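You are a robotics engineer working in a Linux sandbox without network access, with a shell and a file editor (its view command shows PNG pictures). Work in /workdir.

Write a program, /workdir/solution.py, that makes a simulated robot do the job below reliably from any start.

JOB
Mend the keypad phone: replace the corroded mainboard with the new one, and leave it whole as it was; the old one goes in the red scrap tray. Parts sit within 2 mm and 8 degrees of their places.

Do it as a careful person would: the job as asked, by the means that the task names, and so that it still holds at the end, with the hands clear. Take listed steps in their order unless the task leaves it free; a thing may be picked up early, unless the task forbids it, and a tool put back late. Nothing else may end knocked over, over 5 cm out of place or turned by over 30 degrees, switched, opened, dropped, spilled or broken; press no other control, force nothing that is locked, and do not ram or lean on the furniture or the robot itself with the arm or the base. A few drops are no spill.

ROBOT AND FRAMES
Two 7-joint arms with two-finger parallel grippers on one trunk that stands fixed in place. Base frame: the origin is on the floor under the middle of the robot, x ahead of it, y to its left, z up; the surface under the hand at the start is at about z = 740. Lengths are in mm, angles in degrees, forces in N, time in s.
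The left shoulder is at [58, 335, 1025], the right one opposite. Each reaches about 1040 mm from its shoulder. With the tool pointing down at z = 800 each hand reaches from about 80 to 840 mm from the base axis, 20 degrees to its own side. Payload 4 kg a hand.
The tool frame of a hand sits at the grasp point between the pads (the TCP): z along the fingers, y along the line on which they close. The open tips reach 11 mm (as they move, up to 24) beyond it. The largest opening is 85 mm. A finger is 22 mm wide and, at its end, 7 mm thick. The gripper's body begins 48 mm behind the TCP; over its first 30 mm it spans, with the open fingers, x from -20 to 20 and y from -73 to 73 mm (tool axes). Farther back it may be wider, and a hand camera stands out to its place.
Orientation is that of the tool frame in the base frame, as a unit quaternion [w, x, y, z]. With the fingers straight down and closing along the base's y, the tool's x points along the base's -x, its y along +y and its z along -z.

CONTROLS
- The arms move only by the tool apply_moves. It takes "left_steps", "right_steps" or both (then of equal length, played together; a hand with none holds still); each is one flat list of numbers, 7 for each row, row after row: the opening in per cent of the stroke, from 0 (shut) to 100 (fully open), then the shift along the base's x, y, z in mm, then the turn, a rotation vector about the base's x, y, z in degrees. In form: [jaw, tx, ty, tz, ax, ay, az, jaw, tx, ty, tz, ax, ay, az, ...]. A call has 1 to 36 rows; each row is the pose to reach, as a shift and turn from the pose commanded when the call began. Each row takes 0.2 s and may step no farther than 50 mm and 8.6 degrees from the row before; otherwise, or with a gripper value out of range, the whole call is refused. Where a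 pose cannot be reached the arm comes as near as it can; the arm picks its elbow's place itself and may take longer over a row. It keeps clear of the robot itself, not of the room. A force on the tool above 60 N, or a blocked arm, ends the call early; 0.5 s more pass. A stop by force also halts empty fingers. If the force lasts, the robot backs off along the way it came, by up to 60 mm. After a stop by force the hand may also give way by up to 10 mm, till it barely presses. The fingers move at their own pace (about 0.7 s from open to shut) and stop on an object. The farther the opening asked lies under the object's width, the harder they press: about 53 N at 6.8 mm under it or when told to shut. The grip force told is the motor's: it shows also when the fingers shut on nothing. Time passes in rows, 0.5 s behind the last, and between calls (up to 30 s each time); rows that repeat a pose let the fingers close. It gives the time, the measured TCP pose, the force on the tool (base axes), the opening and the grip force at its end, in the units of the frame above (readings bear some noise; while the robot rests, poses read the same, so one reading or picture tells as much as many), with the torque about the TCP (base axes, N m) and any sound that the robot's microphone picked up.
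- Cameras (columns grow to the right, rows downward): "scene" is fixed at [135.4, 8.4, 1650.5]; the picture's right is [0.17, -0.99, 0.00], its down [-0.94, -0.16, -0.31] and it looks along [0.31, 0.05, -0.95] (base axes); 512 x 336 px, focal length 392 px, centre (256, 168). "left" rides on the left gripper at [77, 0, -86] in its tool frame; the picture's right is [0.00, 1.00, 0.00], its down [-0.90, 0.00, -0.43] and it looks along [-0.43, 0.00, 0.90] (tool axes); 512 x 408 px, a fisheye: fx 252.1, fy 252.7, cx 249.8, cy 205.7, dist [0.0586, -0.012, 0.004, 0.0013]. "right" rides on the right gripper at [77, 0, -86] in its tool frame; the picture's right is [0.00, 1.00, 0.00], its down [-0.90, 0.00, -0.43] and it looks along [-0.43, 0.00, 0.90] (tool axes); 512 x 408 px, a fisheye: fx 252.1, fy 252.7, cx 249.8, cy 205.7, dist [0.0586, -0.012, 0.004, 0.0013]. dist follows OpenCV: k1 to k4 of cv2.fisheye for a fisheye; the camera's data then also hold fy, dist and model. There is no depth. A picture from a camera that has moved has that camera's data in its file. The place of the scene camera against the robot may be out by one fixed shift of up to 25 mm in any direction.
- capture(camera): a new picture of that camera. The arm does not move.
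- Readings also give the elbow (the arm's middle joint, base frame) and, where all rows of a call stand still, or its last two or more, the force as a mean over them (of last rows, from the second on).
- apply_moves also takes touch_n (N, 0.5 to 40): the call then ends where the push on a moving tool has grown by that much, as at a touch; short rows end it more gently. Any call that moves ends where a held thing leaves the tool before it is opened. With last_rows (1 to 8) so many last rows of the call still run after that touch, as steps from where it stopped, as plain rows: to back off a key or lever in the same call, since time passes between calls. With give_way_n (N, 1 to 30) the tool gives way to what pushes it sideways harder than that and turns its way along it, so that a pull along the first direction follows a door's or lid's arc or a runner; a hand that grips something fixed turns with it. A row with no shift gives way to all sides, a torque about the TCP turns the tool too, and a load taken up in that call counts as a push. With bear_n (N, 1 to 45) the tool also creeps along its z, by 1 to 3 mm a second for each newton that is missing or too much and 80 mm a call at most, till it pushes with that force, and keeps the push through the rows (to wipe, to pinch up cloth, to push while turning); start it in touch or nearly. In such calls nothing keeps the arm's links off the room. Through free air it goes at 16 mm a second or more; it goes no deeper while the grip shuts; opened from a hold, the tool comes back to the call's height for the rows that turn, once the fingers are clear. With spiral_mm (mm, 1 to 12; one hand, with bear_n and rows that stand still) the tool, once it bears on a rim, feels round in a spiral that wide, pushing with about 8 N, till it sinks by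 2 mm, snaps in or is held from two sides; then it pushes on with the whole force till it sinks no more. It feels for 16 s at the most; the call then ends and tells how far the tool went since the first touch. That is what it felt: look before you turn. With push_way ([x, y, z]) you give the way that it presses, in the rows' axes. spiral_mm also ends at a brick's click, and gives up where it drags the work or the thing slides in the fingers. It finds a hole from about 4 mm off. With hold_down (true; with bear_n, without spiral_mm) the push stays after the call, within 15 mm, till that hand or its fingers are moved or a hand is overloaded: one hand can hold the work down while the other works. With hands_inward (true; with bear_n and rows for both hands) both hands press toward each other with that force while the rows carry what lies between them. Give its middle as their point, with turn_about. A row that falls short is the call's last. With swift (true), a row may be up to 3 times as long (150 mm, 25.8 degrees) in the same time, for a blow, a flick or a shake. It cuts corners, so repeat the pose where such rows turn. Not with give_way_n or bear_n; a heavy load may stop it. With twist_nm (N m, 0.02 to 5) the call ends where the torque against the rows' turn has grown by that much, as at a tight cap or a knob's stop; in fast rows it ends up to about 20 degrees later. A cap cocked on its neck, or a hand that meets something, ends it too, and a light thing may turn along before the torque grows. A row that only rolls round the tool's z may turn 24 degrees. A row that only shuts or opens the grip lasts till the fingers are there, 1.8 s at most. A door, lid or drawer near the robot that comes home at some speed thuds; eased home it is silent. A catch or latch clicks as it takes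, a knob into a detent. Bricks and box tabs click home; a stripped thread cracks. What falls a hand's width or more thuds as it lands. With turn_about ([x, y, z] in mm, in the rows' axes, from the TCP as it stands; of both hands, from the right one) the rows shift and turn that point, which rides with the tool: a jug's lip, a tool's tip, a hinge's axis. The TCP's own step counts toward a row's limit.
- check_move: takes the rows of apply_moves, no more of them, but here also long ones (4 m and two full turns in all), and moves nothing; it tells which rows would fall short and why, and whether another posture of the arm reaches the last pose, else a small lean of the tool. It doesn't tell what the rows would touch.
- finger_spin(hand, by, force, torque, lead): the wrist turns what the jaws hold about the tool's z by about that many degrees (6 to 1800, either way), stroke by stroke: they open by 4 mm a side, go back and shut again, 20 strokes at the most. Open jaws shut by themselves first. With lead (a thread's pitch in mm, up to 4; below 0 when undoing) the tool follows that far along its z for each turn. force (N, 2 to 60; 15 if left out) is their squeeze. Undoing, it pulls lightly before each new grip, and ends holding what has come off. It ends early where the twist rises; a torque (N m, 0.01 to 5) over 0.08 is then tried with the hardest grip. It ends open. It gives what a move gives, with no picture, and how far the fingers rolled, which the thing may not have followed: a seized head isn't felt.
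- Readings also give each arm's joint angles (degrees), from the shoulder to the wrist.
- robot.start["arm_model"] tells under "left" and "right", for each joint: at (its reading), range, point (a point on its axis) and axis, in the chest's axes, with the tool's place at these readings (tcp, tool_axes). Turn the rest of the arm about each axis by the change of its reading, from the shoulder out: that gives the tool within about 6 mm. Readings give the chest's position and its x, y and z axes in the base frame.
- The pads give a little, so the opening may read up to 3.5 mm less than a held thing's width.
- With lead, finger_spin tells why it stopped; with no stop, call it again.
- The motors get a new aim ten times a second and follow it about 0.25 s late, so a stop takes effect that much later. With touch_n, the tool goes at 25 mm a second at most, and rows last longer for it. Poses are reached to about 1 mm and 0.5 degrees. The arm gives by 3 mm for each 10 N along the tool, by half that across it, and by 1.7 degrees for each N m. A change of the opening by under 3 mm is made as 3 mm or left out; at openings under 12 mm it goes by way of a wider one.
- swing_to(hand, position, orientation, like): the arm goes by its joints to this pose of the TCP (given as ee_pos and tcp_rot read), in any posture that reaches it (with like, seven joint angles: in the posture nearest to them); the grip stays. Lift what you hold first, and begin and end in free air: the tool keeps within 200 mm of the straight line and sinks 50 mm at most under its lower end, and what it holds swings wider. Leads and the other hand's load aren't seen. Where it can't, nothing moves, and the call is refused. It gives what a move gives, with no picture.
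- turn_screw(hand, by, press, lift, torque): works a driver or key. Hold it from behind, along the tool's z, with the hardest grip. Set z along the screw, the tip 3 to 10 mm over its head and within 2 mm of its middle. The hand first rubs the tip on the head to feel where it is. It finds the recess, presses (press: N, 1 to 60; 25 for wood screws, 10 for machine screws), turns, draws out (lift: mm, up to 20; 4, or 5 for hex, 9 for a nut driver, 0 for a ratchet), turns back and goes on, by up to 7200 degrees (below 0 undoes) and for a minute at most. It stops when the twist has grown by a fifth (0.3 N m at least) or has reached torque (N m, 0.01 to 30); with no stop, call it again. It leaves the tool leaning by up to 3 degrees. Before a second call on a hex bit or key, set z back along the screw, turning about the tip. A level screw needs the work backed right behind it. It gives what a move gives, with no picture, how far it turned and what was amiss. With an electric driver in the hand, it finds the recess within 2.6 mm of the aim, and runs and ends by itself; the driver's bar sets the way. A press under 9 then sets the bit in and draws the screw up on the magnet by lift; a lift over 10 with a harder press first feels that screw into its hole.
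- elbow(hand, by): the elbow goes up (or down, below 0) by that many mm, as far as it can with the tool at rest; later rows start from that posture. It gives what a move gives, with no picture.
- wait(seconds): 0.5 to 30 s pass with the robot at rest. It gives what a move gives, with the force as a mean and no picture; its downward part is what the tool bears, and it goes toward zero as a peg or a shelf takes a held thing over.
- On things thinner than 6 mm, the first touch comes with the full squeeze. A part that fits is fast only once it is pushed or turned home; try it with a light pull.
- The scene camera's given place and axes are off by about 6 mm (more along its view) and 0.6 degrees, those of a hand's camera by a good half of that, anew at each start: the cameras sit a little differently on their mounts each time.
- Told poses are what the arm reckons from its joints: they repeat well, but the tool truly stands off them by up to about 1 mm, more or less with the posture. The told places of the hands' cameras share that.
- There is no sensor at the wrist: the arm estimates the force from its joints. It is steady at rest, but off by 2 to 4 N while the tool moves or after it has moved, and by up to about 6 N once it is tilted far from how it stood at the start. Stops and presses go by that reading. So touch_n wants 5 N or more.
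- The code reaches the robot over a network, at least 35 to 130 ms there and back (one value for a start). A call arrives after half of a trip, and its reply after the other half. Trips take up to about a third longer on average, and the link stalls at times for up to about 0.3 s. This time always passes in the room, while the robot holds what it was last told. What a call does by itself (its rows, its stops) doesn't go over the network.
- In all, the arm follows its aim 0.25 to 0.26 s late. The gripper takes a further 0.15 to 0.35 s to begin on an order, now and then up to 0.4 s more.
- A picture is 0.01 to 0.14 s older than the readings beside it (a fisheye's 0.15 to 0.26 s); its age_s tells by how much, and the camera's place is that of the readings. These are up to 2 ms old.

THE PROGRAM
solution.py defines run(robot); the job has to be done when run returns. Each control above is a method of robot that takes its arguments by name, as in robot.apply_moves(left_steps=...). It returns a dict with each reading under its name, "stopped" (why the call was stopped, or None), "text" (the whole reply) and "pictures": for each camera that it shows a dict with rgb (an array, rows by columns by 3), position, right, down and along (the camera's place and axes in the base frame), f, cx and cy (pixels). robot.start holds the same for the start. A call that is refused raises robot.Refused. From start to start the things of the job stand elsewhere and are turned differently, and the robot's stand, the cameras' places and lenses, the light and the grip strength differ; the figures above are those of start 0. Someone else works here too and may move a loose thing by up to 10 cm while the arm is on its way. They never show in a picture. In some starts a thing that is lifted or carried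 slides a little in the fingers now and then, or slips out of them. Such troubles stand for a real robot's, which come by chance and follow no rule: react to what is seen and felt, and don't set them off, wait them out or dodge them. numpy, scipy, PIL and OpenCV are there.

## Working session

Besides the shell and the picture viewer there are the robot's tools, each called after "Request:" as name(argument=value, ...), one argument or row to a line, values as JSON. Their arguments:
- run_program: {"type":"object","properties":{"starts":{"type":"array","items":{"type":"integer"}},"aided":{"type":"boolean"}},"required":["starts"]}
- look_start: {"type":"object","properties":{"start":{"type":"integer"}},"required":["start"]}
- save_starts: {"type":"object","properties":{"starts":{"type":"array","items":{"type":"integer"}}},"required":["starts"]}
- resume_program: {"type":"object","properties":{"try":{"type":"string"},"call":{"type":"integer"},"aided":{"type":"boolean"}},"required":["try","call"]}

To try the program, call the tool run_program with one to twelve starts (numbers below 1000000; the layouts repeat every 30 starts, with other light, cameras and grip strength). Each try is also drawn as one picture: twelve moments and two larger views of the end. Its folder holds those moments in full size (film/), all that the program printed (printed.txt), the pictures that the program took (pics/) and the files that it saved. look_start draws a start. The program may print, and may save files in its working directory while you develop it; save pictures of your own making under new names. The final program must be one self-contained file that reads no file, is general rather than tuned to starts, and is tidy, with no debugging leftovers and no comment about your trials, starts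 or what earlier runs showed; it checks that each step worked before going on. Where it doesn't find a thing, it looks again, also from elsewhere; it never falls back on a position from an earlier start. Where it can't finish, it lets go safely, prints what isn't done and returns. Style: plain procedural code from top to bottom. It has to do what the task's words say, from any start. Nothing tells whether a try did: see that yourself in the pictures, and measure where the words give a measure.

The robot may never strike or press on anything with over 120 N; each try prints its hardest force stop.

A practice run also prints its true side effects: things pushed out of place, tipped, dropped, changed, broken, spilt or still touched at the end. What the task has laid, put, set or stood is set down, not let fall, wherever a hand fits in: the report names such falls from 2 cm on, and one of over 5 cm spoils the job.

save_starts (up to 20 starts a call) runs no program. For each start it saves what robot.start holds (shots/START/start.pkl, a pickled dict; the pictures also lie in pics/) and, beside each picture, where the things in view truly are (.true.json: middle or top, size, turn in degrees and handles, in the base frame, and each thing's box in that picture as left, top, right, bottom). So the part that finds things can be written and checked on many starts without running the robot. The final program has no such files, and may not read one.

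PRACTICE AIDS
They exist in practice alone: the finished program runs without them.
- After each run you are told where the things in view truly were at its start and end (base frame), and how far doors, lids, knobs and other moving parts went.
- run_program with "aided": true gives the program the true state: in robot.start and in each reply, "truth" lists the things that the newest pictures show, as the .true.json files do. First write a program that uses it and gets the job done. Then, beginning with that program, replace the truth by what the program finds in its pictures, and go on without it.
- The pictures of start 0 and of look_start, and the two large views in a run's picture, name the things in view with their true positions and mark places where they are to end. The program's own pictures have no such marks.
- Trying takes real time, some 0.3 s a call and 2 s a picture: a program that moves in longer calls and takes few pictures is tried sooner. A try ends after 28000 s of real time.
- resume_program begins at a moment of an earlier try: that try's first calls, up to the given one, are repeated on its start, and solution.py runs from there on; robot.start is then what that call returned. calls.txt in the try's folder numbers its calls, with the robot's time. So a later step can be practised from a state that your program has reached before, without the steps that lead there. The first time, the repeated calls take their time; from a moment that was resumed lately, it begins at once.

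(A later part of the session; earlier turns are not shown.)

```bash
cd /workdir; cat dev/main.py
```

```text
"""Replace the corroded mainboard of the keypad phone that lies in the vice.

The left hand handles every part and measures it with its own camera; the right hand holds the vice down while
parts are unclipped. Poses are 4 x 4 matrices (mm). A part's origin is the middle of its foot and the
vice's is the middle of its plate; their x runs from the keypad end to the camera end of the phone.
"""
import cv2
import numpy as np
from numpy.linalg import inv, norm
from scipy.optimize import least_squares
from scipy.spatial.transform import Rotation


class Mishap(Exception):
    """A step went wrong; it is begun again with a fresh look."""


class GiveUp(Exception):
    """The job cannot be carried on."""


# ---------------------------------------------------------------------------------------------------- geometry

def pose(x=0, y=0, z=0, yaw=0, pitch=0, roll=0):
    T = np.eye(4)
    T[:3, :3] = Rotation.from_euler("ZYX", [yaw, pitch, roll], degrees=True).as_matrix()
    T[:3, 3] = x, y, z
    return T


def numbers(T):
    """x, y, z, yaw, pitch and roll of a pose."""
    return np.r_[T[:3, 3], Rotation.from_matrix(T[:3, :3]).as_euler("ZYX", degrees=True)]


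def apply(T, points):
    return np.asarray(points) @ T[:3, :3].T + T[:3, 3]


def edge(a, b, z, near_z):
    """Points along an edge that has the thing on its left: x, y, z, outward normal, and the height at which
    the edge shows when its side faces the camera (NaN where it is of no use then)."""
    a, b = np.array(a, float), np.array(b, float)
    count = max(5, int(norm(b - a) / 2))
    out = np.array([b[1] - a[1], a[0] - b[0], 0]) / norm(b - a)
    return np.c_[np.linspace(a, b, count), np.tile([z, *out, near_z], (count, 1))]


def outline(length, width, z, corner, near_z=None):
    x, y, near_z = length / 2, width / 2, z if near_z is None else near_z
    return [edge((x, corner - y), (x, y - corner), z, near_z), edge((x - corner, y), (corner - x, y), z, near_z),
            edge((-x, y - corner), (-x, corner - y), z, near_z), edge((corner - x, -y), (x - corner, -y), z, near_z)]


# ------------------------------------------------------------------------------------------------------ things

# Colour weights under which a thing is brighter than what lies around it.
BLUE, YELLOW, GREEN, RED = (-.5, -.5, 1), (.5, .5, -1), (-.5, 1, -.5), (1, -.5, -.5)
PALE, DARK = (0, .3, .7), (-.33, -.33, -.33)

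PLATE = 758                             # height of the vice's plate, until it has been felt
MAT, TRAY_FLOOR, PAD = -12.3, -8.3, -4.3    # heights over the vice's plate
CARRY = 29                              # height of a carried part's foot over the plate


def thing(size, hue, corner, ahead=40, near_z=None, **more):
    return {"size": size, "hue": hue, "ahead": ahead, "edges": outline(*size, corner, near_z),
            "grip": (0, size[1], 0), "top": (0, size[2]), **more}


# ahead: how far beyond a thing the camera stands for a view that has contrast but no glare;
# least: the lowest score that counts for a part which has look-alikes;
# seat: what a part sits in, with its x and z there; spot: where it waits on the mat, out of the later parts' way;
# grip: x and width of the place where it is held, and z of the surface beside that place;
# tips: height of the fingertips over that surface; top: x and z of the point at which it is felt and pressed;
# for a part that clips in, hold_at: x at which the vice is held down, and pulls: the most steps of about 3 N.
# A board is too thin to be pinched off a flat surface, so it is held by its SIM holder.
BOARD = dict(seat=("vice", 0, 7.4), grip=(11, 22, 1.6), tips=.2, top=(11, 5.1))
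THINGS = {
    "battery cover": thing((73.8, 54, 8), BLUE, 8, ahead=20, seat=("mid frame", -25.4, 10), tips=1.8,
                           spot=(105, 215), hold_at=40, pulls=8),
    "camera cover": thing((49.8, 54, 8), BLUE, 8, ahead=8, seat=("mid frame", 37.1, 10), tips=1.8,
                          spot=(-25, 285), hold_at=70, pulls=8),
    "battery": thing((56, 36, 6), YELLOW, 2, ahead=50, seat=("mid frame", -26, 10), tips=1.5, spot=(25, 205)),
    "ringer": thing((13, 18, 5.5), DARK, 1.5, ahead=65, near_z=0, seat=("mid frame", 27, 10), tips=1.5,
                    spot=(-32, 198)),
    "mid frame": thing((124, 54, 10), PALE, 8, seat=("vice", 0, 5), tips=3, spot=(62, 125), hold_at=40,
                       pulls=4, top=(-12, 10)),
    "shield lid": thing((24, 28, 3.6), PALE, 1.5, ahead=22, seat=("new board", -24, 1.6), tips=.2, spot=(-32, 140),
                        least=.62),
    "small camera": thing((10, 10, 3.7), PALE, 1, ahead=16, seat=("new board", 47, 1.6), tips=.9, spot=(-32, 90),
                          top=(0, 8), least=.62),
    "old board": thing((112, 46, 1.6), GREEN, 3, **BOARD),
    "new board": thing((112, 46, 1.6), GREEN, 3, **BOARD),
    "tray": thing((156, 96, 18), RED, 10, ahead=50),
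    "phone": thing((123.6, 54, 23.2), BLUE, 8, near_z=np.nan),
    "vice": thing((138.6, 68.9, 3), YELLOW, 0, ahead=50),
}
# The small camera's black barrel, and the outer edges of the vice's four yellow jaws.
THINGS["small camera"]["edges"] += [rows * [1, 1, 1, -1, -1, 1, 1] for rows in outline(7, 7, 8, 2.3, 3.7)]
THINGS["vice"]["edges"] = [edge(a, b, 3, 2.3) * [sx, sy, 1, sx, sy, 1, 1] for sx in (1, -1) for sy in (1, -1)
                           for a, b in (((69.3, 9.5), (69.3, 32.5)), ((67.5, 34.45), (44.5, 34.45)))]
# Lettering on the vice runs into the frame's edge at the keypad end.
del THINGS["mid frame"]["edges"][2]

TAKE_APART = ["battery cover", "camera cover", "battery", "ringer", "mid frame", "shield lid", "small camera"]
BUILD_UP = ["new board", "small camera", "shield lid", "mid frame", "ringer", "battery", "camera cover",
            "battery cover"]

state = {}      # the robot, its last readings, each hand's aim and opening, the camera's mount, what is held
where = {}      # the pose in which each thing was last seen or left
spots = {}      # where each part is laid down while it is out of the phone


def level(T):
    """The height of a pose over the vice's plate."""
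    return T[2, 3] - where["vice"][2, 3]


def on_vice(name):
    return level(where[name]) > -1


def in_phone(name):
    return level(where[name]) > 3 and abs(numbers(inv(where["vice"]) @ where[name])[1]) < 4


def seat_pose(name):
    parent, x, z = THINGS[name]["seat"]
    return where[parent] @ pose(x, 0, z)


def lies_at(name, goal, distance, turn):
    miss = numbers(inv(goal) @ where[name])
    return norm(miss[:3]) < distance and abs(miss[3]) < turn


# -------------------------------------------------------------------------------------------------------- arms

FINGERS_DOWN = pose(roll=180)           # the hand camera is then on the far side, looking back
CAMERA_OUT, CAMERA_UP = 77, 86
STROKE = 85


def tip_reach(opening):
    """How far the fingertips stand beyond the TCP; they move on an arc."""
    return np.sqrt(57.15 ** 2 - (opening / 2 - 5) ** 2) - 32.8 + opening / 110


def tool(hand="left"):
    T = pose(*state["readings"][hand + "_ee_pos"])
    T[:3, :3] = Rotation.from_quat(np.roll(state["readings"][hand + "_tcp_rot"], -1)).as_matrix()
    return T


def opening():
    return state["readings"]["left_opening"]


def tip_height():
    return tool()[2, 3] - tip_reach(opening())


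def gripping(name):
    return state["readings"]["left_grip_force"] > 4 and abs(opening() - THINGS[name]["grip"][1]) < 2


def heard(sound):
    return any(line.startswith("heard") and sound in line for line in state["readings"]["text"].splitlines())


def play(hand, steps, **options):
    """Run rows of shift and turn with the hand's present opening. Tells whether the call was stopped."""
    rows = np.c_[np.full(len(steps), min(100, state[hand + " jaw"] / STROKE * 100)), steps]
    state["readings"] = state["robot"].apply_moves(**{hand + "_steps": rows.ravel().tolist()}, **options)
    if state["held"] and not gripping(state["held"]):
        name, state["held"], state["left aim"] = state["held"], None, tool()
        where[name] = tool() @ inv(state["grip"])
        x, y, _, yaw = numbers(inv(where["vice"]) @ where[name])[:4]
        where[name] = where["vice"] @ pose(x, y, MAT, yaw)
        raise Mishap("it slipped out of the fingers")
    return bool(state["readings"]["stopped"])


def move(goal, hand="left", jaw=None, step=40, rest=1, **options):
    """Go straight to a pose. Tells whether the hand got there without being stopped."""
    aim = state[hand + " aim"]
    if jaw is not None:
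        state[hand + " jaw"] = jaw
    way = np.r_[goal[:3, 3] - aim[:3, 3], Rotation.from_matrix(goal[:3, :3] @ aim[:3, :3].T).as_rotvec(degrees=True)]
    count = int(max(norm(way[:3]) / step, norm(way[3:]) / 8)) + 1
    share = np.r_[np.arange(1, count + 1) / count, np.ones(rest)]
    for first in range(0, len(share), 36):
        stopped = play(hand, np.outer(share[first:first + 36] - min(first / count, 1), way), **options)
        if stopped:
            break
    # The joints stick a little, so only half of a small miss is taken for a lasting offset.
    now = tool(hand)
    arrived = not stopped and norm(now[:3, 3] - goal[:3, 3]) < 3
    state[hand + " aim"] = pose(*(now[:3, 3] - goal[:3, 3]) / 2) @ goal if arrived else now
    return arrived


def settle(goal):
    """Go to a pose close by and correct what is left over."""
    for _ in range(4):
        move(goal, step=10)
        miss = np.abs(tool()[:3, 3] - goal[:3, 3])
        if miss[:2].max() < .55 and miss[2] < .25:
            break


def nudge(up):
    """Shift the left hand's aim up or down; in contact the arm's springiness turns that into a force."""
    count = int(abs(up) / 2) + 1
    stopped = play("left", np.outer(np.r_[1:count + 1, count] / count, [0, 0, up, 0, 0, 0]))
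    state["left aim"] = tool() if stopped else pose(z=up) @ state["left aim"]


def feel_down(depth):
    """Advance the left hand slowly along its fingers. Tells whether it touched something."""
    move(state["left aim"] @ pose(z=depth), step=1, touch_n=6)
    return bool(state["readings"]["stopped"])


def wiggle(radius):
    """Circle outward and back, so that a part which bears on the rim of its seat drops in."""
    radii = radius * np.r_[np.linspace(.6, 1, 8), np.ones(8), np.linspace(1, 0, 8), 0]
    angles = np.arange(len(radii)) * np.pi / 4
    play("left", np.c_[radii * np.cos(angles), radii * np.sin(angles), np.zeros((len(radii), 4))])


def set_fingers(width):
    state["left jaw"] = width
    play("left", np.zeros((4, 6)))


def clear_height(width):
    """The height of the TCP at which the fingers, and what they hold, pass over everything on the mat."""
    return where["vice"][2, 3] + CARRY + (state["grip"][2, 3] if state["held"] else 8 + tip_reach(width))


def rise():
    short = clear_height(opening()) - state["left aim"][2, 3]
    if short > 2:
        move(pose(z=short) @ state["left aim"], step=8, rest=0)


def travel(goal, jaw=None):
    """Go up, across and down to a pose and come to rest there. Tells whether the hand got there."""
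    rise()
    if goal[1, 3] < where["vice"][1, 3] - 40:
        station_right("away")
    above = pose(z=max(0, clear_height(state["left jaw"] if jaw is None else jaw) - goal[2, 3])) @ goal
    arrived = move(above, jaw=jaw, step=25 if state["held"] else 45, rest=2)
    if arrived and above[2, 3] > goal[2, 3]:
        arrived = move(goal, step=4, rest=2, touch_n=8)
    return arrived


def holding_pose(x):
    """The right hand leaning away from the left, a corner of its shut fingertips on the vice's plate."""
    return where["vice"] @ pose(x, -46, yaw=105, pitch=-55, roll=180) @ pose(11, 0, -tip_reach(0))


def station_right(station):
    """Swing the right hand to where it is "ready" to hold the vice, or "away" from the left hand's work."""
    if station == state["station"]:
        return
    if station == "ready":
        goal, posture = pose(0, -130, 110) @ holding_pose(10), [5, 40, 0, 105, -60, 68, 143]
    else:
        goal, posture = pose(*where["vice"][:3, 3] + [20, -430, 240], pitch=180), [0, 15, 0, 98, 0, 68, 172]
    turn = np.roll(Rotation.from_matrix(goal[:3, :3]).as_quat(), 1)
    state["readings"] = state["robot"].swing_to(hand="right", position=goal[:3, 3].tolist(),
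                                                orientation=turn.tolist(), like=posture)
    state["right aim"], state["station"] = tool("right"), station


def hold_vice(x):
    station_right("ready")
    goal = holding_pose(x)
    move(pose(0, -35, 25) @ goal, "right", jaw=0)
    move(pose(z=3) @ goal, "right", step=15)
    play("right", np.zeros((8, 6)), bear_n=25, push_way=[0, .1, -1], hold_down=True)
    state["right aim"] = tool("right")


def let_vice_go():
    move(pose(0, -10, 20) @ tool("right"), "right", step=10)
    move(pose(0, -110, 110) @ holding_pose(10), "right")


# ------------------------------------------------------------------------------------------------------ vision

def make_view(picture):
    told = np.eye(4)
    told[:3] = np.c_[picture["right"], picture["down"], picture["along"], picture["position"]]
    rgb = cv2.GaussianBlur(picture["rgb"].astype(np.float32), (0, 0), .5)
    return dict(picture, told=told, rgb=rgb, blocks=[])


def box(T, size, margin):
    half = np.array(size[:2]) / 2 + margin
    return T, np.r_[-half, 0], np.r_[half, size[2] + margin]


def take_view():
    """A picture of the left camera, with boxes round the fingers and the palm, which hide part of it."""
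    view = make_view(state["robot"].capture(camera="left")["pictures"]["left"])
    gap, end = opening() / 2, tip_reach(opening()) + 1
    view["blocks"] = [(tool(), (-13, gap, -60), (13, gap + 12, end)), (tool(), (-13, -gap - 12, -60), (13, -gap, end)),
                      (tool(), (-20, gap, -60), (20, 75, -10)), (tool(), (-20, -75, -60), (20, -gap, -10)),
                      (tool(), (-40, -75, -100), (40, 75, -42))]
    if state["held"]:
        view["blocks"].append(box(tool() @ inv(state["grip"]), THINGS[state["held"]]["size"], 3))
    return view


def camera(view):
    return view["told"] @ state["mount"]


def project(view, points):
    x, y, z = np.moveaxis(apply(inv(camera(view)), points), -1, 0)
    if view.get("model") == "fisheye":
        radius = np.hypot(x, y) + 1e-9
        angle = np.arctan2(radius, z)
        scale = angle * np.polyval([*view["dist"][::-1], 1], angle ** 2) / radius
    else:
        scale = 1 / z
    return np.stack([view["cx"] + view["f"] * scale * x, view["cy"] + view.get("fy", view["f"]) * scale * y], -1)


def shade(view, points, hue):
    u, v = np.moveaxis(project(view, points).astype(np.float32), -1, 0)
    return cv2.remap(view["rgb"], u, v, cv2.INTER_CUBIC, borderMode=cv2.BORDER_REPLICATE) @ np.float32(hue)


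def in_sight(view, points, blocks=()):
    u, v = np.moveaxis(project(view, points), -1, 0)
    rows, columns = view["rgb"].shape[:2]
    clear = (u > 3) & (u < columns - 4) & (v > 3) & (v < rows - 4) & (np.hypot(u - view["cx"], v - view["cy"]) < 258)
< truncated lines 345-434 >
...> 0] *= values
        state["mount"] = mount @ pose(*change[6:])
        return guess @ pose(*change[:6])

    return adopt(least_squares(lambda values: np.concatenate(misfits(marks, adopt(values)) + [values]),
                               np.zeros(np.count_nonzero(slack)), loss="cauchy", f_scale=tolerance, max_nfev=20).x)


def fit(views, name, T, slack=(5, 5, 0, 5), reaches=(2.5, 1.3, .9)):
    """Fit a thing's pose to its edges in the pictures. Gives the pose and how well all edges agree, from 0 to 1."""
    for reach in reaches:
        marks = [mark for view in views for mark in find_edges(view, name, T, reach)]
        if len(marks) < 3:
            return T, 0
        T = solve(marks, T, slack, reach / 2)
    shares = [np.mean((np.abs(misfit - np.clip(np.median(misfit), -.6, .6)) < .8) & mark[4])
              for misfit, mark in zip(misfits(marks, T), marks)]
    return T, np.mean(shares) - np.std(shares)


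# ------------------------------------------------------------------------------------------------ finding things

def survey():
    """Find the phone, the new board and the tray roughly, with the right arm out of the way for a second look."""
    wanted = (("vice", "phone", 0), ("new board", "new board", PAD), ("tray", "tray", MAT))
    for eye in ("scene", "scene", "left", "scene"):
        view = make_view(state["robot"].capture(camera=eye)["pictures"][eye])
        for name, model, height in wanted:
            if name not in where:
                score, T = search(view, model, pose(430, 0, PLATE + height), 330, 20)[0]
                if score > .65:
                    where[name] = T
        if "vice" in where:
            station_right("away")
        if len(where) == len(wanted):
            return
    raise GiveUp("the phone, the new board or the tray was not found")


def calibrate():
    """Measure the vice and the left camera's true place on the hand together, from views all round the phone.
    This also turns the hand to its working posture. The plate's height is then taken by touch."""
    way = 1 if state["readings"]["left_joint angles"][6] > 0 else -1
    views = []
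    for x, z, yaw in ((0, 132, 180), (0, 132, -90 * way), (0, 132, 0), (-55, 200, 0), (-30, 77, 0)):
        move(where["vice"] @ pose(x, 0, z, yaw) @ FINGERS_DOWN, jaw=STROKE, rest=2)
        views.append(take_view())
    marks = []
    for view in views:
        T = search(view, "phone", where["vice"], 60, 20)[0][1]
        T, quality = fit([view], "phone", T, (5, 5, 10, 3), (4, 2, 1))
        if quality > .5:
            marks += find_edges(view, "phone", T, 1.5)
    if len(marks) < 9:
        raise GiveUp("the phone was not found")
    T[2, 3] = where["vice"][2, 3]
    T = solve(marks, T, (10, 10, 0, 3, 0, 0, 5, 5, 8, 1, 1, 1), 5)
    slack = (5, 5, 0, 2, 0, 0, 3, 3, 3, .5, .5, .5)
    where["vice"], quality = fit(views, "vice", T, slack)
    if quality < .5:
        raise GiveUp("the vice was not found")
    if not travel(where["vice"] @ pose(z=8 + tip_reach(78)) @ FINGERS_DOWN, 78) or not feel_down(16):
        raise GiveUp("the vice's plate was not felt")
    where["vice"][2, 3] = tip_height()
    where["vice"], _ = fit(views, "vice", where["vice"], slack)


def view_from(name, T, higher=0):
    """Take a picture of the place T from where the thing shows best."""
    model = THINGS[name]
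    x, y, z = T[:3, 3] + [model["ahead"] - CAMERA_OUT, 0, model["size"][2] + 135 - CAMERA_UP + higher]
    jaw = None if state["held"] else STROKE
    travel(pose(x, y, max(z, clear_height(STROKE))) @ FINGERS_DOWN, jaw)
    return take_view()


def note(name, T):
    """Keep a thing's new pose; what rides on the vice goes along with it."""
    if name == "vice":
        shift = T @ inv(where["vice"])
        where.update({other: shift @ where[other] for other in where if on_vice(other)})
    where[name] = T


def shows_rust(view, T):
    """Whether the board at a pose has brown patches."""
    points = apply(T, np.stack(np.broadcast_arrays(np.arange(-50, 51)[:, None], np.arange(-20, 21), 1.6), -1))
    brown = shade(view, points, (1, -1, 0)) / (shade(view, points, (1, 1, 1)) + 1)
    return np.percentile(cv2.blur(brown, (3, 3)), 99) > .04


def look(name, around):
    """Look closely at one place. Tells whether the thing is there."""
    view = view_from(name, around)
    score, rough = search(view, name, around, 6 if level(around) > 1 else 15, 15)[0]
    T, quality = fit([view], name, rough)
    if quality < .6 and "seat" in THINGS[name] and THINGS[name]["size"][0] > 40:
        # A large part's outline also tells whether it lies higher, lower or aslant.
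        free, free_quality = fit([view], name, rough, (5, 5, 8, 5, 8, 8), (4, 2.5, 1.3, .9))
        if free_quality > quality + .2 and level(free) > MAT - 3:
            T, quality = free, free_quality
    if score < THINGS[name].get("least", .4) or quality < .45:
        return False
    if "board" in name and shows_rust(view, T) != (name == "old board"):
        return False
    note(name, T)
    return True


def covers(name, T):
    """Whether a place lies within the outline of a thing."""
    return (np.abs(apply(inv(where[name]), T[:3, 3]))[:2] < np.array(THINGS[name]["size"][:2]) / 2).all()


def locate(name):
    """Measure a thing where it is expected; if it is not there, search the surroundings from several places."""
    if in_phone(name):
        locate("vice")
    if look(name, where[name]):
        return
    print(f"The {name} is not where it was; searching.")
    heights = {"vice": [0], "tray": [MAT]}.get(name, [MAT, PAD, 0, 9, 15, 23])
    for x, y in ((0, 0), (0, 80), (0, -80), (-70, 0), (60, 0), (0, 160), (0, -160)):
        place = pose(x, y) @ where[name]
        place[0, 3] = min(place[0, 3], where["vice"][0, 3] + 130)
        view = view_from(name, place, 0 if state["held"] else 90)
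        found = []
        for height in heights:
            found += search(view, name, pose(z=height - level(place)) @ place, 120, 45)
        found = [(score, T) for score, T in found if (level(T) > -1) == (name == "vice" or covers("vice", T))]
        for score, T in sorted(found, key=lambda candidate: -candidate[0])[:3]:
            if score > .45 and look(name, T):
                return
    raise GiveUp(f"the {name} was not found")


# ----------------------------------------------------------------------------------------------- handling parts

def open_width(name):
    return THINGS[name]["grip"][1] + 7.5


def hover(name):
    """Bring the open fingers over a part in the phone, and make sure that the vice has not been moved meanwhile."""
    goal = where[name] @ pose(THINGS[name]["grip"][0]) @ FINGERS_DOWN
    travel(pose(z=clear_height(open_width(name)) - goal[2, 3]) @ goal, open_width(name))
    seen, quality = fit([take_view()], "vice", where["vice"])
    if quality < .2 or not lies_at("vice", seen, 3, 3):
        raise Mishap("the vice has moved")


def roll_about(pivot, up):
    """Lift the left hand a little, and its right finger a little more. Tells whether the call was stopped."""
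    stopped = play("left", [np.r_[0, 0, up, -.4 * pivot[:3, 0]]] * 3, turn_about=(pivot - tool())[:3, 3].tolist())
    state["left aim"] = tool() if stopped else pose(z=up) @ pivot @ pose(roll=-.4) @ inv(pivot) @ state["left aim"]
    return stopped


def lever_frame():
    """Open the frame's clips, the left finger on the shell and the right one lifting the frame's edge.
    A straight pull could draw the whole phone out of the vice."""
    pivot = where["mid frame"] @ pose(0, 27, -5)
    goal = pivot @ pose(roll=-8) @ pose(0, -27.8, tip_reach(55)) @ FINGERS_DOWN
    travel(pose(z=2) @ goal, 63)
    feel_down(6)
    settle(pose(z=tool()[2, 3] - goal[2, 3] + 1.8) @ goal)
    set_fingers(47)
    start = tool()[2, 3]
    for _ in range(14):
        if roll_about(pivot, 0) or tool()[2, 3] > start + 1.8:
            break
    set_fingers(65)
    move(pose(z=6) @ state["left aim"])


def pull_off(name):
    """Pull a gripped part out of its clips, with less force than holds the phone in the vice."""
    start = tool()
    for _ in range(THINGS[name]["pulls"]):
        if roll_about(where[name] @ pose(0, 27), 1) or tool()[2, 3] > start[2, 3] + 2.1:
            break
    if tool()[2, 3] < start[2, 3] + 2.1:
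        move(start, step=5)
        release()
        raise Mishap("its clips did not open")
    state["snapped"].remove(name)
    move(pose(z=10) @ start, step=5)


def grasp(name):
    """Grip a part across its width."""
    part, T = THINGS[name], where[name]
    x, width, beside = part["grip"]
    if not travel(T @ pose(x, 0, beside + 5 + tip_reach(open_width(name))) @ FINGERS_DOWN, open_width(name)):
        raise Mishap("something is in the fingers' way")
    height = beside + part["tips"]
    if feel_down(10):
        # A touch beside the part gives a truer height than the arm's own reckoning.
        touched = apply(inv(T), tool()[:3, 3])[2] - tip_reach(opening())
        if abs(touched - beside) < 1.5:
            T = T @ pose(z=touched - beside)
        else:
            height = max(height, touched + .2)
    settle(T @ pose(x, 0, height + tip_reach(width)) @ FINGERS_DOWN)
    set_fingers(width - (8 if width > 40 else 4))
    if not gripping(name):
        set_fingers(open_width(name))
        raise Mishap("the fingers did not get hold of it")
    # The fingers centre the part and square it up, but along its length it stays as it was seen.
    x, _, z = apply(inv(T), tool()[:3, 3])
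    state["held"], state["grip"] = name, pose(x, 0, z) @ FINGERS_DOWN


def pick(name):
    """Lift a part; for one that is clipped in, the right hand holds the vice down."""
    spots.setdefault(name, where[name])
    if in_phone(name):
        hover(name)
    if name in state["snapped"]:
        hold_vice(THINGS[name]["hold_at"])
        try:
            if name == "mid frame":
                lever_frame()
            grasp(name)
            pull_off(name)
        finally:
            let_vice_go()
    else:
        grasp(name)
    rise()


def release():
    name, state["held"] = state["held"], None
    where[name] = tool() @ inv(state["grip"])
    set_fingers(open_width(name))
    rise()


def lay_down(place):
    """Set the held part down by touch at a place on the mat, on a pad or in the tray."""
    name, goal = state["held"], place @ state["grip"]
    if travel(pose(z=max(PAD - level(place), 0) + 4) @ goal):
        feel_down(level(tool() @ inv(state["grip"])) - MAT + 4)
    release()
    if abs(level(where[name]) - level(place)) < 2:
        where[name][2, 3] = place[2, 3]


def insert(name):
    """Lower the held part into its seat and let go. If it does not sink in, it is taken back to its spot."""
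    if on_vice(name) or where[name][2, 2] < np.cos(np.radians(2)):
        lay_down(spots[name])
        raise Mishap("it lay askew and is taken anew")
    locate("vice")
    if THINGS[name]["seat"][0] == "new board":
        look("new board", where["new board"])
    goal = pose(z=1.1 if "hold_at" in THINGS[name] else 0) @ seat_pose(name) @ state["grip"]
    high = 9
    if travel(pose(z=high) @ goal):
        for radius in (1.4, 2.2, 2.2):
            settle(pose(z=min(high + 1, 9)) @ goal)
            feel_down(high + 4)
            nudge(-1.2)
            wiggle(radius)
            high = tool()[2, 3] - goal[2, 3]
            if high < 1:
                break
    if high > 2:
        lay_down(spots[name])
        raise Mishap("it did not go into its seat")
    release()
    where[name] = seat_pose(name)


def sits_home(name):
    """Feel with the shut fingertips whether a part lies flat in its seat; one with clips is pressed in first."""
    x, z = THINGS[name]["top"]
    goal = seat_pose(name) @ pose(x, 0, z + tip_reach(0)) @ FINGERS_DOWN
    touched = travel(pose(z=5) @ goal, 0) and feel_down(10)
    has_clips = "hold_at" in THINGS[name]
    if touched and has_clips and tool()[2, 3] < goal[2, 3] + 3:
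        for _ in range(9):
            if heard("snap"):
                state["snapped"].add(name)
                break
            nudge(-2)
    proud = tool()[2, 3] - goal[2, 3]
    rise()
    return touched and (name in state["snapped"] if has_clips else proud < .6)


# ----------------------------------------------------------------------------------------------------- the job

def is_parked(name):
    return norm((where[name] - spots[name])[:2, 3]) < 10


def park(name):
    lay_down(spots[name])


def is_scrapped(name):
    if on_vice(name):
        return False
    locate("tray")
    corners = apply(inv(where["tray"]) @ where[name], [(x, y, 0) for x in (-56, 56) for y in (-23, 23)])
    return (np.abs(corners[:, :2]) < (74, 44)).all()


def scrap(name):
    locate("tray")
    lay_down(where["tray"] @ pose(z=TRAY_FLOOR - MAT))


def is_fitted(name):
    return lies_at(name, seat_pose(name), 2.2, 6) and sits_home(name)


def handle(name, put, is_done):
    """Look at a part, and pick it up and put it, until it is seen to be where it belongs."""
    for _ in range(7):
        try:
            locate(name)
            if is_done(name):
                return
            pick(name)
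            put(name)
        except Mishap as mishap:
            print(f"The {name}: {mishap}.")
    raise GiveUp(f"the {name} could not be brought to its place")


def prepare():
    """Find the bench's things, and work out where the phone's parts sit and where they will wait."""
    survey()
    rough = where["vice"][:3, 3].copy()
    calibrate()
    for name in ("new board", "tray"):
        where[name][:3, 3] += where["vice"][:3, 3] - rough
    for name in ["old board", *TAKE_APART[::-1]]:
        parent, x, z = THINGS[name]["seat"]
        where[name] = where[parent.replace("new", "old")] @ pose(x, 0, z)
    spots.update({name: where["vice"] @ pose(*THINGS[name]["spot"], MAT) for name in TAKE_APART})
    spots["old board"] = where["old board"]
    state["snapped"] = {name for name in TAKE_APART if "hold_at" in THINGS[name]}


def run(robot):
    state.update(robot=robot, readings=robot.start, held=None, station=None, mount=np.eye(4))
    for hand in ("left", "right"):
        state[hand + " aim"], state[hand + " jaw"] = tool(hand), robot.start[hand + "_opening"]
    steps = [(f"take out the {name}", name, park, is_parked) for name in TAKE_APART]
    steps += [("put the old board in the scrap tray", "old board", scrap, is_scrapped)]
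    steps += [(f"fit the {name}", name, insert, is_fitted) for name in BUILD_UP]
    try:
        prepare()
        while steps:
            handle(*steps[0][1:])
            steps.pop(0)
        print("The phone has its new board and is whole again; the old board lies in the scrap tray.")
    except (GiveUp, robot.Refused) as reason:
        print(f"Stopped: {reason}. Not done: {', '.join(step[0] for step in steps)}.")
        if state["held"]:
            lay_down(spots[state["held"]])
    move(pose(z=150) @ state["left aim"])
```

```bash
cd /workdir; cat dev/hook.py; cat dev/lg.sh; cat dev/res.py; cat dev/off.py; ls runs | tail -20; ls dev
```

```text
# ---- debugging hook
import pickle, time as _time
np.set_printoptions(precision=1, suppress=True, linewidth=200)
DBG = dict(n=0, truth=[], save=True)
TN = {"battery cover": "battery cover", "camera cover": "camera cover", "mid frame": "mid frame", "shield lid": "shield",
      "small camera": "small cam", "old board": "corroded", "new board": "new main", "tray": "scrap tray", "vice": "phone vice", "ringer": "ringer"}
_LOG = open('log.txt', 'a'); _print = print
def print(*a, **k):
    k.pop('flush', None); _print(*a, file=_LOG, flush=True, **k)
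def _t(): return '%6.0f' % state["readings"]["time_s"]
def _truth(name):
    for t in DBG["truth"]:
        if "centre" not in t: continue
        if (name == "battery" and "batt" in t["name"] and "cover" not in t["name"]) or TN.get(name, "?") in t["name"]:
            return t
def _err(name, T):
    t = _truth(name)
    if not t: return 'no truth'
    return 'err %5.1f %5.1f z %4.1f yaw %4.1f tilt %s' % (T[0, 3] - t["centre"][0], T[1, 3] - t["centre"][1], T[2, 3] - t["foot_top_z"][0] - 12 * (name == "vice"), (numbers(T)[3] - t["yaw"] - 90 + 180) % 360 - 180, t["tilt"])
class _Robot:
    def __init__(s, r): s.r = r; s.start = r.start; s.Refused = r.Refused
    def __getattr__(s, k):
        f = getattr(s.r, k)
        def g(**kw):
            out = f(**kw)
            if k == "capture":
                DBG["truth"] = out.get("truth") or []; DBG["pic"] = out["pictures"][kw["camera"]]
            else:
                for l in out["text"].splitlines():
                    if l.startswith("heard"): print('{%s}' % l[6:60].strip(), end='')
                if out["stopped"] and "changed by as much as was asked" not in out["stopped"]: print(_t(), '   STOPPED', out["stopped"][:150])
                if "turn_about" in kw:
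                    print('<%.0fN %.2fNm r%.1f z%.1f%s>' % (out["left_wrist_force"][2], out["left_wrist_torque"][0], (Rotation.from_quat(np.roll(out["left_tcp_rot"], -1)).as_euler("ZYX", degrees=True)[2] % 360) - 180, out["left_ee_pos"][2] - where["vice"][2, 3], ''), end='')
            return out
        return g
_take_view = take_view
def take_view():
    v = _take_view(); DBG["n"] += 1
    if DBG["save"]:
        pickle.dump(dict(pic=DBG["pic"], truth=DBG["truth"], r={k: x for k, x in state["readings"].items() if k not in ("pictures", "truth")},
                         mount=state["mount"], where=dict(where), held=state["held"], grip=state.get("grip")), open('v%03d.pkl' % DBG["n"], 'wb'))
    return v
_search, _fit = search, fit
def search(*a):
    o = _search(*a); DBG["score"] = o[0][0]; return o
def fit(*a):
    o = _fit(*a); DBG["q"] = o[1]; DBG["free"] = len(a) > 4; DBG["T"] = o[0]; return o
_look = look
def look(name, around):
    ok = _look(name, around)
    print(_t(), 'v%03d look %-13s %s s %.2f q %.2f' % (DBG["n"], name, 'ok' if ok else 'NO', DBG["score"], DBG["q"]), 'd', numbers(inv(around) @ DBG["T"])[[0, 1, 3] if not DBG["free"] else slice(6)], 'lvl %.1f' % level(around), _err(name, DBG["T"]), flush=True)
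    return ok
_calibrate = calibrate
def calibrate():
    _calibrate(); print(_t(), 'calibrated q %.2f' % DBG["q"], numbers(state["mount"]), numbers(where["vice"]), _err("vice", where["vice"]), flush=True)
_pick = pick
def pick(name):
    l = level(where[name]); _pick(name); print(_t(), '     picked', name, 'touch %.1f' % (DBG["touch"] - l), 'grip', state["grip"][:3, 3], 'tips %.1f' % (state["grip"][2, 3] - tip_reach(opening())), 'op', opening(), 'g', state["readings"]["left_grip_force"], 'q %.2f' % DBG["q"], flush=True)
_wiggle = wiggle
def wiggle(r):
    name = state["held"]; g = seat_pose(name) @ state["grip"]; a = (tool() - g)[:3, 3]; _wiggle(r)
    print(_t(), '     wiggle', name, a, '->', (tool() - g)[:3, 3], 'F', state["readings"]["left_wrist_force"], flush=True)
_release = release
def release():
    name = state["held"]; print(_t(), '     release', name, 'lvl %.1f' % level(tool() @ inv(state["grip"]))); _release()
_nudge = nudge
def nudge(up):
    _nudge(up)
    if up != -1.2: print('[%.1f %.0fN%s]' % (level(tool()) - tip_reach(opening()), state["readings"]["left_wrist_force"][2], ' pop' * heard("pop") + ' snap' * heard("snap")), end=' ')
_feel_down = feel_down
def feel_down(d):
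    o = _feel_down(d); DBG["touch"] = (tip_height() - where["vice"][2, 3]) if o else np.nan; return o
_sits_home = sits_home
def sits_home(name):
    o = _sits_home(name); print(_t(), '     home', name, o, 'proud %.2f' % (DBG["touch"] - level(seat_pose(name)) - THINGS[name]["top"][1])); return o
_lever_frame = lever_frame
def lever_frame():
    _lever_frame(); print(' levered')
_run = run
def run(robot):
    _run(_Robot(robot)); print(_t(), 'end'); _print(open('log.txt').read()[-100:])
#!/bin/bash
# short log: drop ordinary looks, picks and releases
for r in "$@"; do echo "== $r"; grep -av "look.* ok .*tilt 0$" runs/$r/log.txt | grep -av "^ *[0-9]* *\(release\|picked\)" | cut -c1-${W:-400} | head -${N:-40}; done
"""usage: res.py run vNNN exp.py -> builds solution.py = main + hook + restored state + exp; prints the call number"""
import sys,pickle,numpy as np
out={}
for spec in sys.argv[2:]:
    run,v=spec.split(':')
    d=pickle.load(open(f'runs/{run}/{v}.pkl','rb'))
    t=d['r']['time_s']
    calls=[l.split() for l in open(f'runs/{run}/calls.txt')]
    n=[int(c[0]) for c in calls if c[3]=='capture' and float(c[1])>=t-.06][0]
    print(run,v,'time',t,'call',n)
    out[tuple(d['r']['left_ee_pos'])]=dict(where={k:x.tolist() for k,x in d['where'].items()},mount=d['mount'].tolist())
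src=open('dev/main.py').read()+open('dev/hook.py').read()+f'''
SAVED={out!r}
def restore(robot,station="ready"):
    robot=_Robot(robot)
    rd=robot.start
    if "left_ee_pos" not in rd: rd=robot.wait(seconds=.5)
    s=SAVED[min(SAVED,key=lambda k:norm(np.array(k)-rd["left_ee_pos"]))]
    state.update(robot=robot, readings=rd, held=None, station=station, mount=np.array(s["mount"]), snapped=set())
    where.update({{k:np.array(x) for k,x in s["where"].items()}})
    for hand in ("left", "right"):
        state[hand + " aim"], state[hand + " jaw"] = tool(hand), rd[hand + "_opening"]
    spots.update({{name: where["vice"] @ pose(*THINGS[name]["spot"], MAT) for name in TAKE_APART}})
    return robot
'''+open(sys.argv[1]).read()
open('solution.py','w').write(src)
import sys,pickle,glob; sys.path.insert(0,'dev')
import main; from main import *
from view import save,tile
np.set_printoptions(precision=2,suppress=True,linewidth=200)
state['mount']=np.eye(4)
class Fake:
    def capture(s,camera): return {'pictures':{'left':s.pic}}
state['robot']=Fake()
def ld(f):
    d=pickle.load(open(f,'rb')); state['robot'].pic=d['pic']; state['readings']=d['r']; state['held']=d.get('held'); state['grip']=d.get('grip'); state['mount']=d.get('mount',state['mount']); v=take_view(); v['d']=d; v['tool']=tool(); return v
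def truth(v,n): return [t for t in v['d']['truth'] if n in t['name']][0]
def rect(v,T,cx,cy,z,w,h,s,name=None):
    a=cx+h/2-(np.arange(int(h*s))+.5)/s; b=cy+w/2-(np.arange(int(w*s))+.5)/s
    P=apply(T,np.stack(np.broadcast_arrays(a[:,None],b[None,:],z),-1))
    im=np.clip(np.dstack([shade(v,P,e) for e in np.eye(3)]),0,255).astype(np.uint8)
    if name:
        for r in np.vstack(THINGS[name]['edges']): cv2.circle(im,(int((cy+w/2-r[1])*s-.5),int((cx+h/2-r[0])*s-.5)),1,(255,0,0),-1)
    return im
def calib(vs):
    state['mount']=np.eye(4)
    c=truth(vs[0],'vice')['centre']; V=pose(c[0],c[1],758)
    marks=[]; qs=[]
    for v in vs:
        sc,T=search(v,'phone',V@pose(20,-15),45,10)[0]
        T,q=fit([v],'phone',T,(5,5,10,3),(4,2,1)); qs.append(q)
        marks+=find_edges(v,'phone',T,1.5)
    T[2,3]=758; T=solve(marks,T,(10,10,0,3,0,0,5,5,8,1,1,1),5)
    T,q=fit(vs,'phone',T,(5,5,0,2,0,0,3,3,3,.5,.5,.5)); m1=numbers(state['mount']); T1=T
    T,q2=fit(vs,'vice',T,(5,5,0,2,0,0,3,3,3,.5,.5,.5))
    return T,V,qs,q,q2,m1,T1
029_start9
030_start0
030_start1
030_start15
030_start2
030_start26
030_start9
031_start0
032_start9
033_start9
034_start0
034_start1
034_start15
034_start2
035_start0
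036_start15
037_start0
037_start1
037_start2
037_start26
base.py
e1.py
e10.py
e11.py
e12.py
e13.py
e14.py
e15.py
e16.py
e17.py
e2.py
e3.py
e4.py
e5.py
e6.py
e7.py
e8.py
e9.py
hook.py
kin.py
lg.sh
main.py
main_v1.py
off.py
res.py
t1.py
t2.py
t3.py
view.py
vis.py
x1.py
x2.py
x3.py
x4.py
x5.py
```

```bash
cd /workdir; sed -n 340,440p dev/main.py
```

```text
def in_sight(view, points, blocks=()):
    u, v = np.moveaxis(project(view, points), -1, 0)
    rows, columns = view["rgb"].shape[:2]
    clear = (u > 3) & (u < columns - 4) & (v > 3) & (v < rows - 4) & (np.hypot(u - view["cx"], v - view["cy"]) < 258)
    for T, low, high in [*view["blocks"], *blocks]:
        start = apply(inv(T), points)
        way = apply(inv(T), camera(view)[:3, 3]) - start + 1e-9
        a, b = (low - start) / way, (high - start) / way
        clear &= np.maximum(np.minimum(a, b).max(-1), 0) >= np.minimum(np.maximum(a, b).min(-1), 1)
    return clear


def pixel_size(view, T):
    return norm(camera(view)[:3, 3] - T[:3, 3]) / view["f"]


def search(view, name, around, radius, turn):
    """Slide a thing's outline over the picture, on the level of a pose and within a radius and a turn of it.
    Gives the best few (score, pose), the score running from 0 to 1."""
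    model = THINGS[name]
    length, width, top = model["size"]
    cell = max(pixel_size(view, around), length / 80)
    inner = int(radius / cell)
    half = inner + int(np.hypot(length, width) / 2 / cell) + 4
    axis = np.arange(-half, half + 1) * cell
    points = apply(around, np.stack(np.broadcast_arrays(axis[None, :], axis[:, None], top), -1))
    layers = np.dstack([shade(view, points, model["hue"]), in_sight(view, points)]).astype(np.float32)
    stride = min(8, 200 / length)
    best, yaws = np.zeros((2, 2 * inner + 1, 2 * inner + 1), np.float32)
    for yaw in np.arange(-int(turn / stride), int(turn / stride) + 1) * stride:
        turned = cv2.warpAffine(layers, cv2.getRotationMatrix2D((half, half), yaw, 1), layers.shape[:2])
        slope = [cv2.Sobel(turned[..., 0], cv2.CV_32F, 1 - k, k) / 4 for k in (0, 1)]
        power = slope[0] ** 2 + slope[1] ** 2 + 25
        sides = []
        for rows in model["edges"]:
            fall = np.maximum(0, -float(rows[0, 3]) * slope[0] - float(rows[0, 4]) * slope[1])
            match = np.where(turned[..., 1] > .99, fall ** 2 / power, .35)
            corners = np.rint(rows[:, :2] / cell).astype(int) + half - inner
            sides.append(np.mean([match[y:y + len(best), x:x + len(best)] for x, y in corners], 0))
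        score = cv2.warpAffine(np.mean(sides, 0) - np.std(sides, 0) / 2,
                               cv2.getRotationMatrix2D((inner, inner), -yaw, 1), best.shape)
        yaws[score > best] = yaw
        best = np.maximum(best, score)
    found = []
    for _ in range(3):
        _, score, _, (x, y) = cv2.minMaxLoc(best)
        found.append((score, around @ pose((x - inner) * cell, (y - inner) * cell, yaw=yaws[y, x])))
        cv2.circle(best, (x, y), int(width / cell), 0, -1)
    return found


def find_edges(view, name, T, reach):
    """Look for the thing's edges within reach (mm) of where the pose puts them. Gives for each edge in sight its
    points, the pixels where they show, the direction across the edge there, and whether they do show."""
    model = THINGS[name]
    blocks = [box(T, THINGS["phone"]["size"], .3)] if name == "vice" else []
    offsets = np.arange(-reach, reach + .01, .05)
    marks = []
    for rows in model["edges"]:
        points, out = rows[:, :3].copy(), T[:3, :3] @ rows[0, 3:6]
        ray = camera(view)[:3, 3] - apply(T, points[0])
        if ray @ out > .05 * ray[2]:
            points[:, 2] = rows[0, 6]
        if np.isnan(points[0, 2]):
            continue
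        points = points[in_sight(view, apply(T, points) + [[out], [-out / 2]], blocks).all(0)]
        if len(points) < 4:
            continue
        lines = apply(T, points)[:, None] + offsets[:, None] * out
        span = .6 * pixel_size(view, T) * out
        fall = shade(view, lines - span, model["hue"]) - shade(view, lines + span, model["hue"])
        fall = cv2.blur(fall, (5, 3), borderType=cv2.BORDER_REPLICATE)
        peak = np.argmax(fall * (1 - .3 * (offsets / reach) ** 2), 1)
        at = lines[np.arange(len(peak)), peak]
        pixels = project(view, at)
        across = (project(view, at + np.cross(T[:3, 2], out)) - pixels)[:, ::-1] * [1, -1]
        shows = (fall.max(1) > 3) & (peak > 0) & (peak < len(offsets) - 1)
        marks.append((view, points, pixels, across / norm(across, axis=1)[:, None], shows))
    return marks


def misfits(marks, T):
    return [((project(view, apply(T, points)) - pixels) * across).sum(1) * shows
            for view, points, pixels, across, shows in marks]


def solve(marks, guess, slack, tolerance):
    """The pose that best explains the marks. slack tells how far each of its six numbers may be out; six more
    let the camera's mount be corrected too."""
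    slack, mount = np.pad(np.array(slack, float), (0, 12 - len(slack))), state["mount"]

    def adopt(values):
        change = slack.copy()
        change[slack > 0] *= values
        state["mount"] = mount @ pose(*change[6:])
        return guess @ pose(*change[:6])

    return adopt(least_squares(lambda values: np.concatenate(misfits(marks, adopt(values)) + [values]),
                               np.zeros(np.count_nonzero(slack)), loss="cauchy", f_scale=tolerance, max_nfev=20).x)
```

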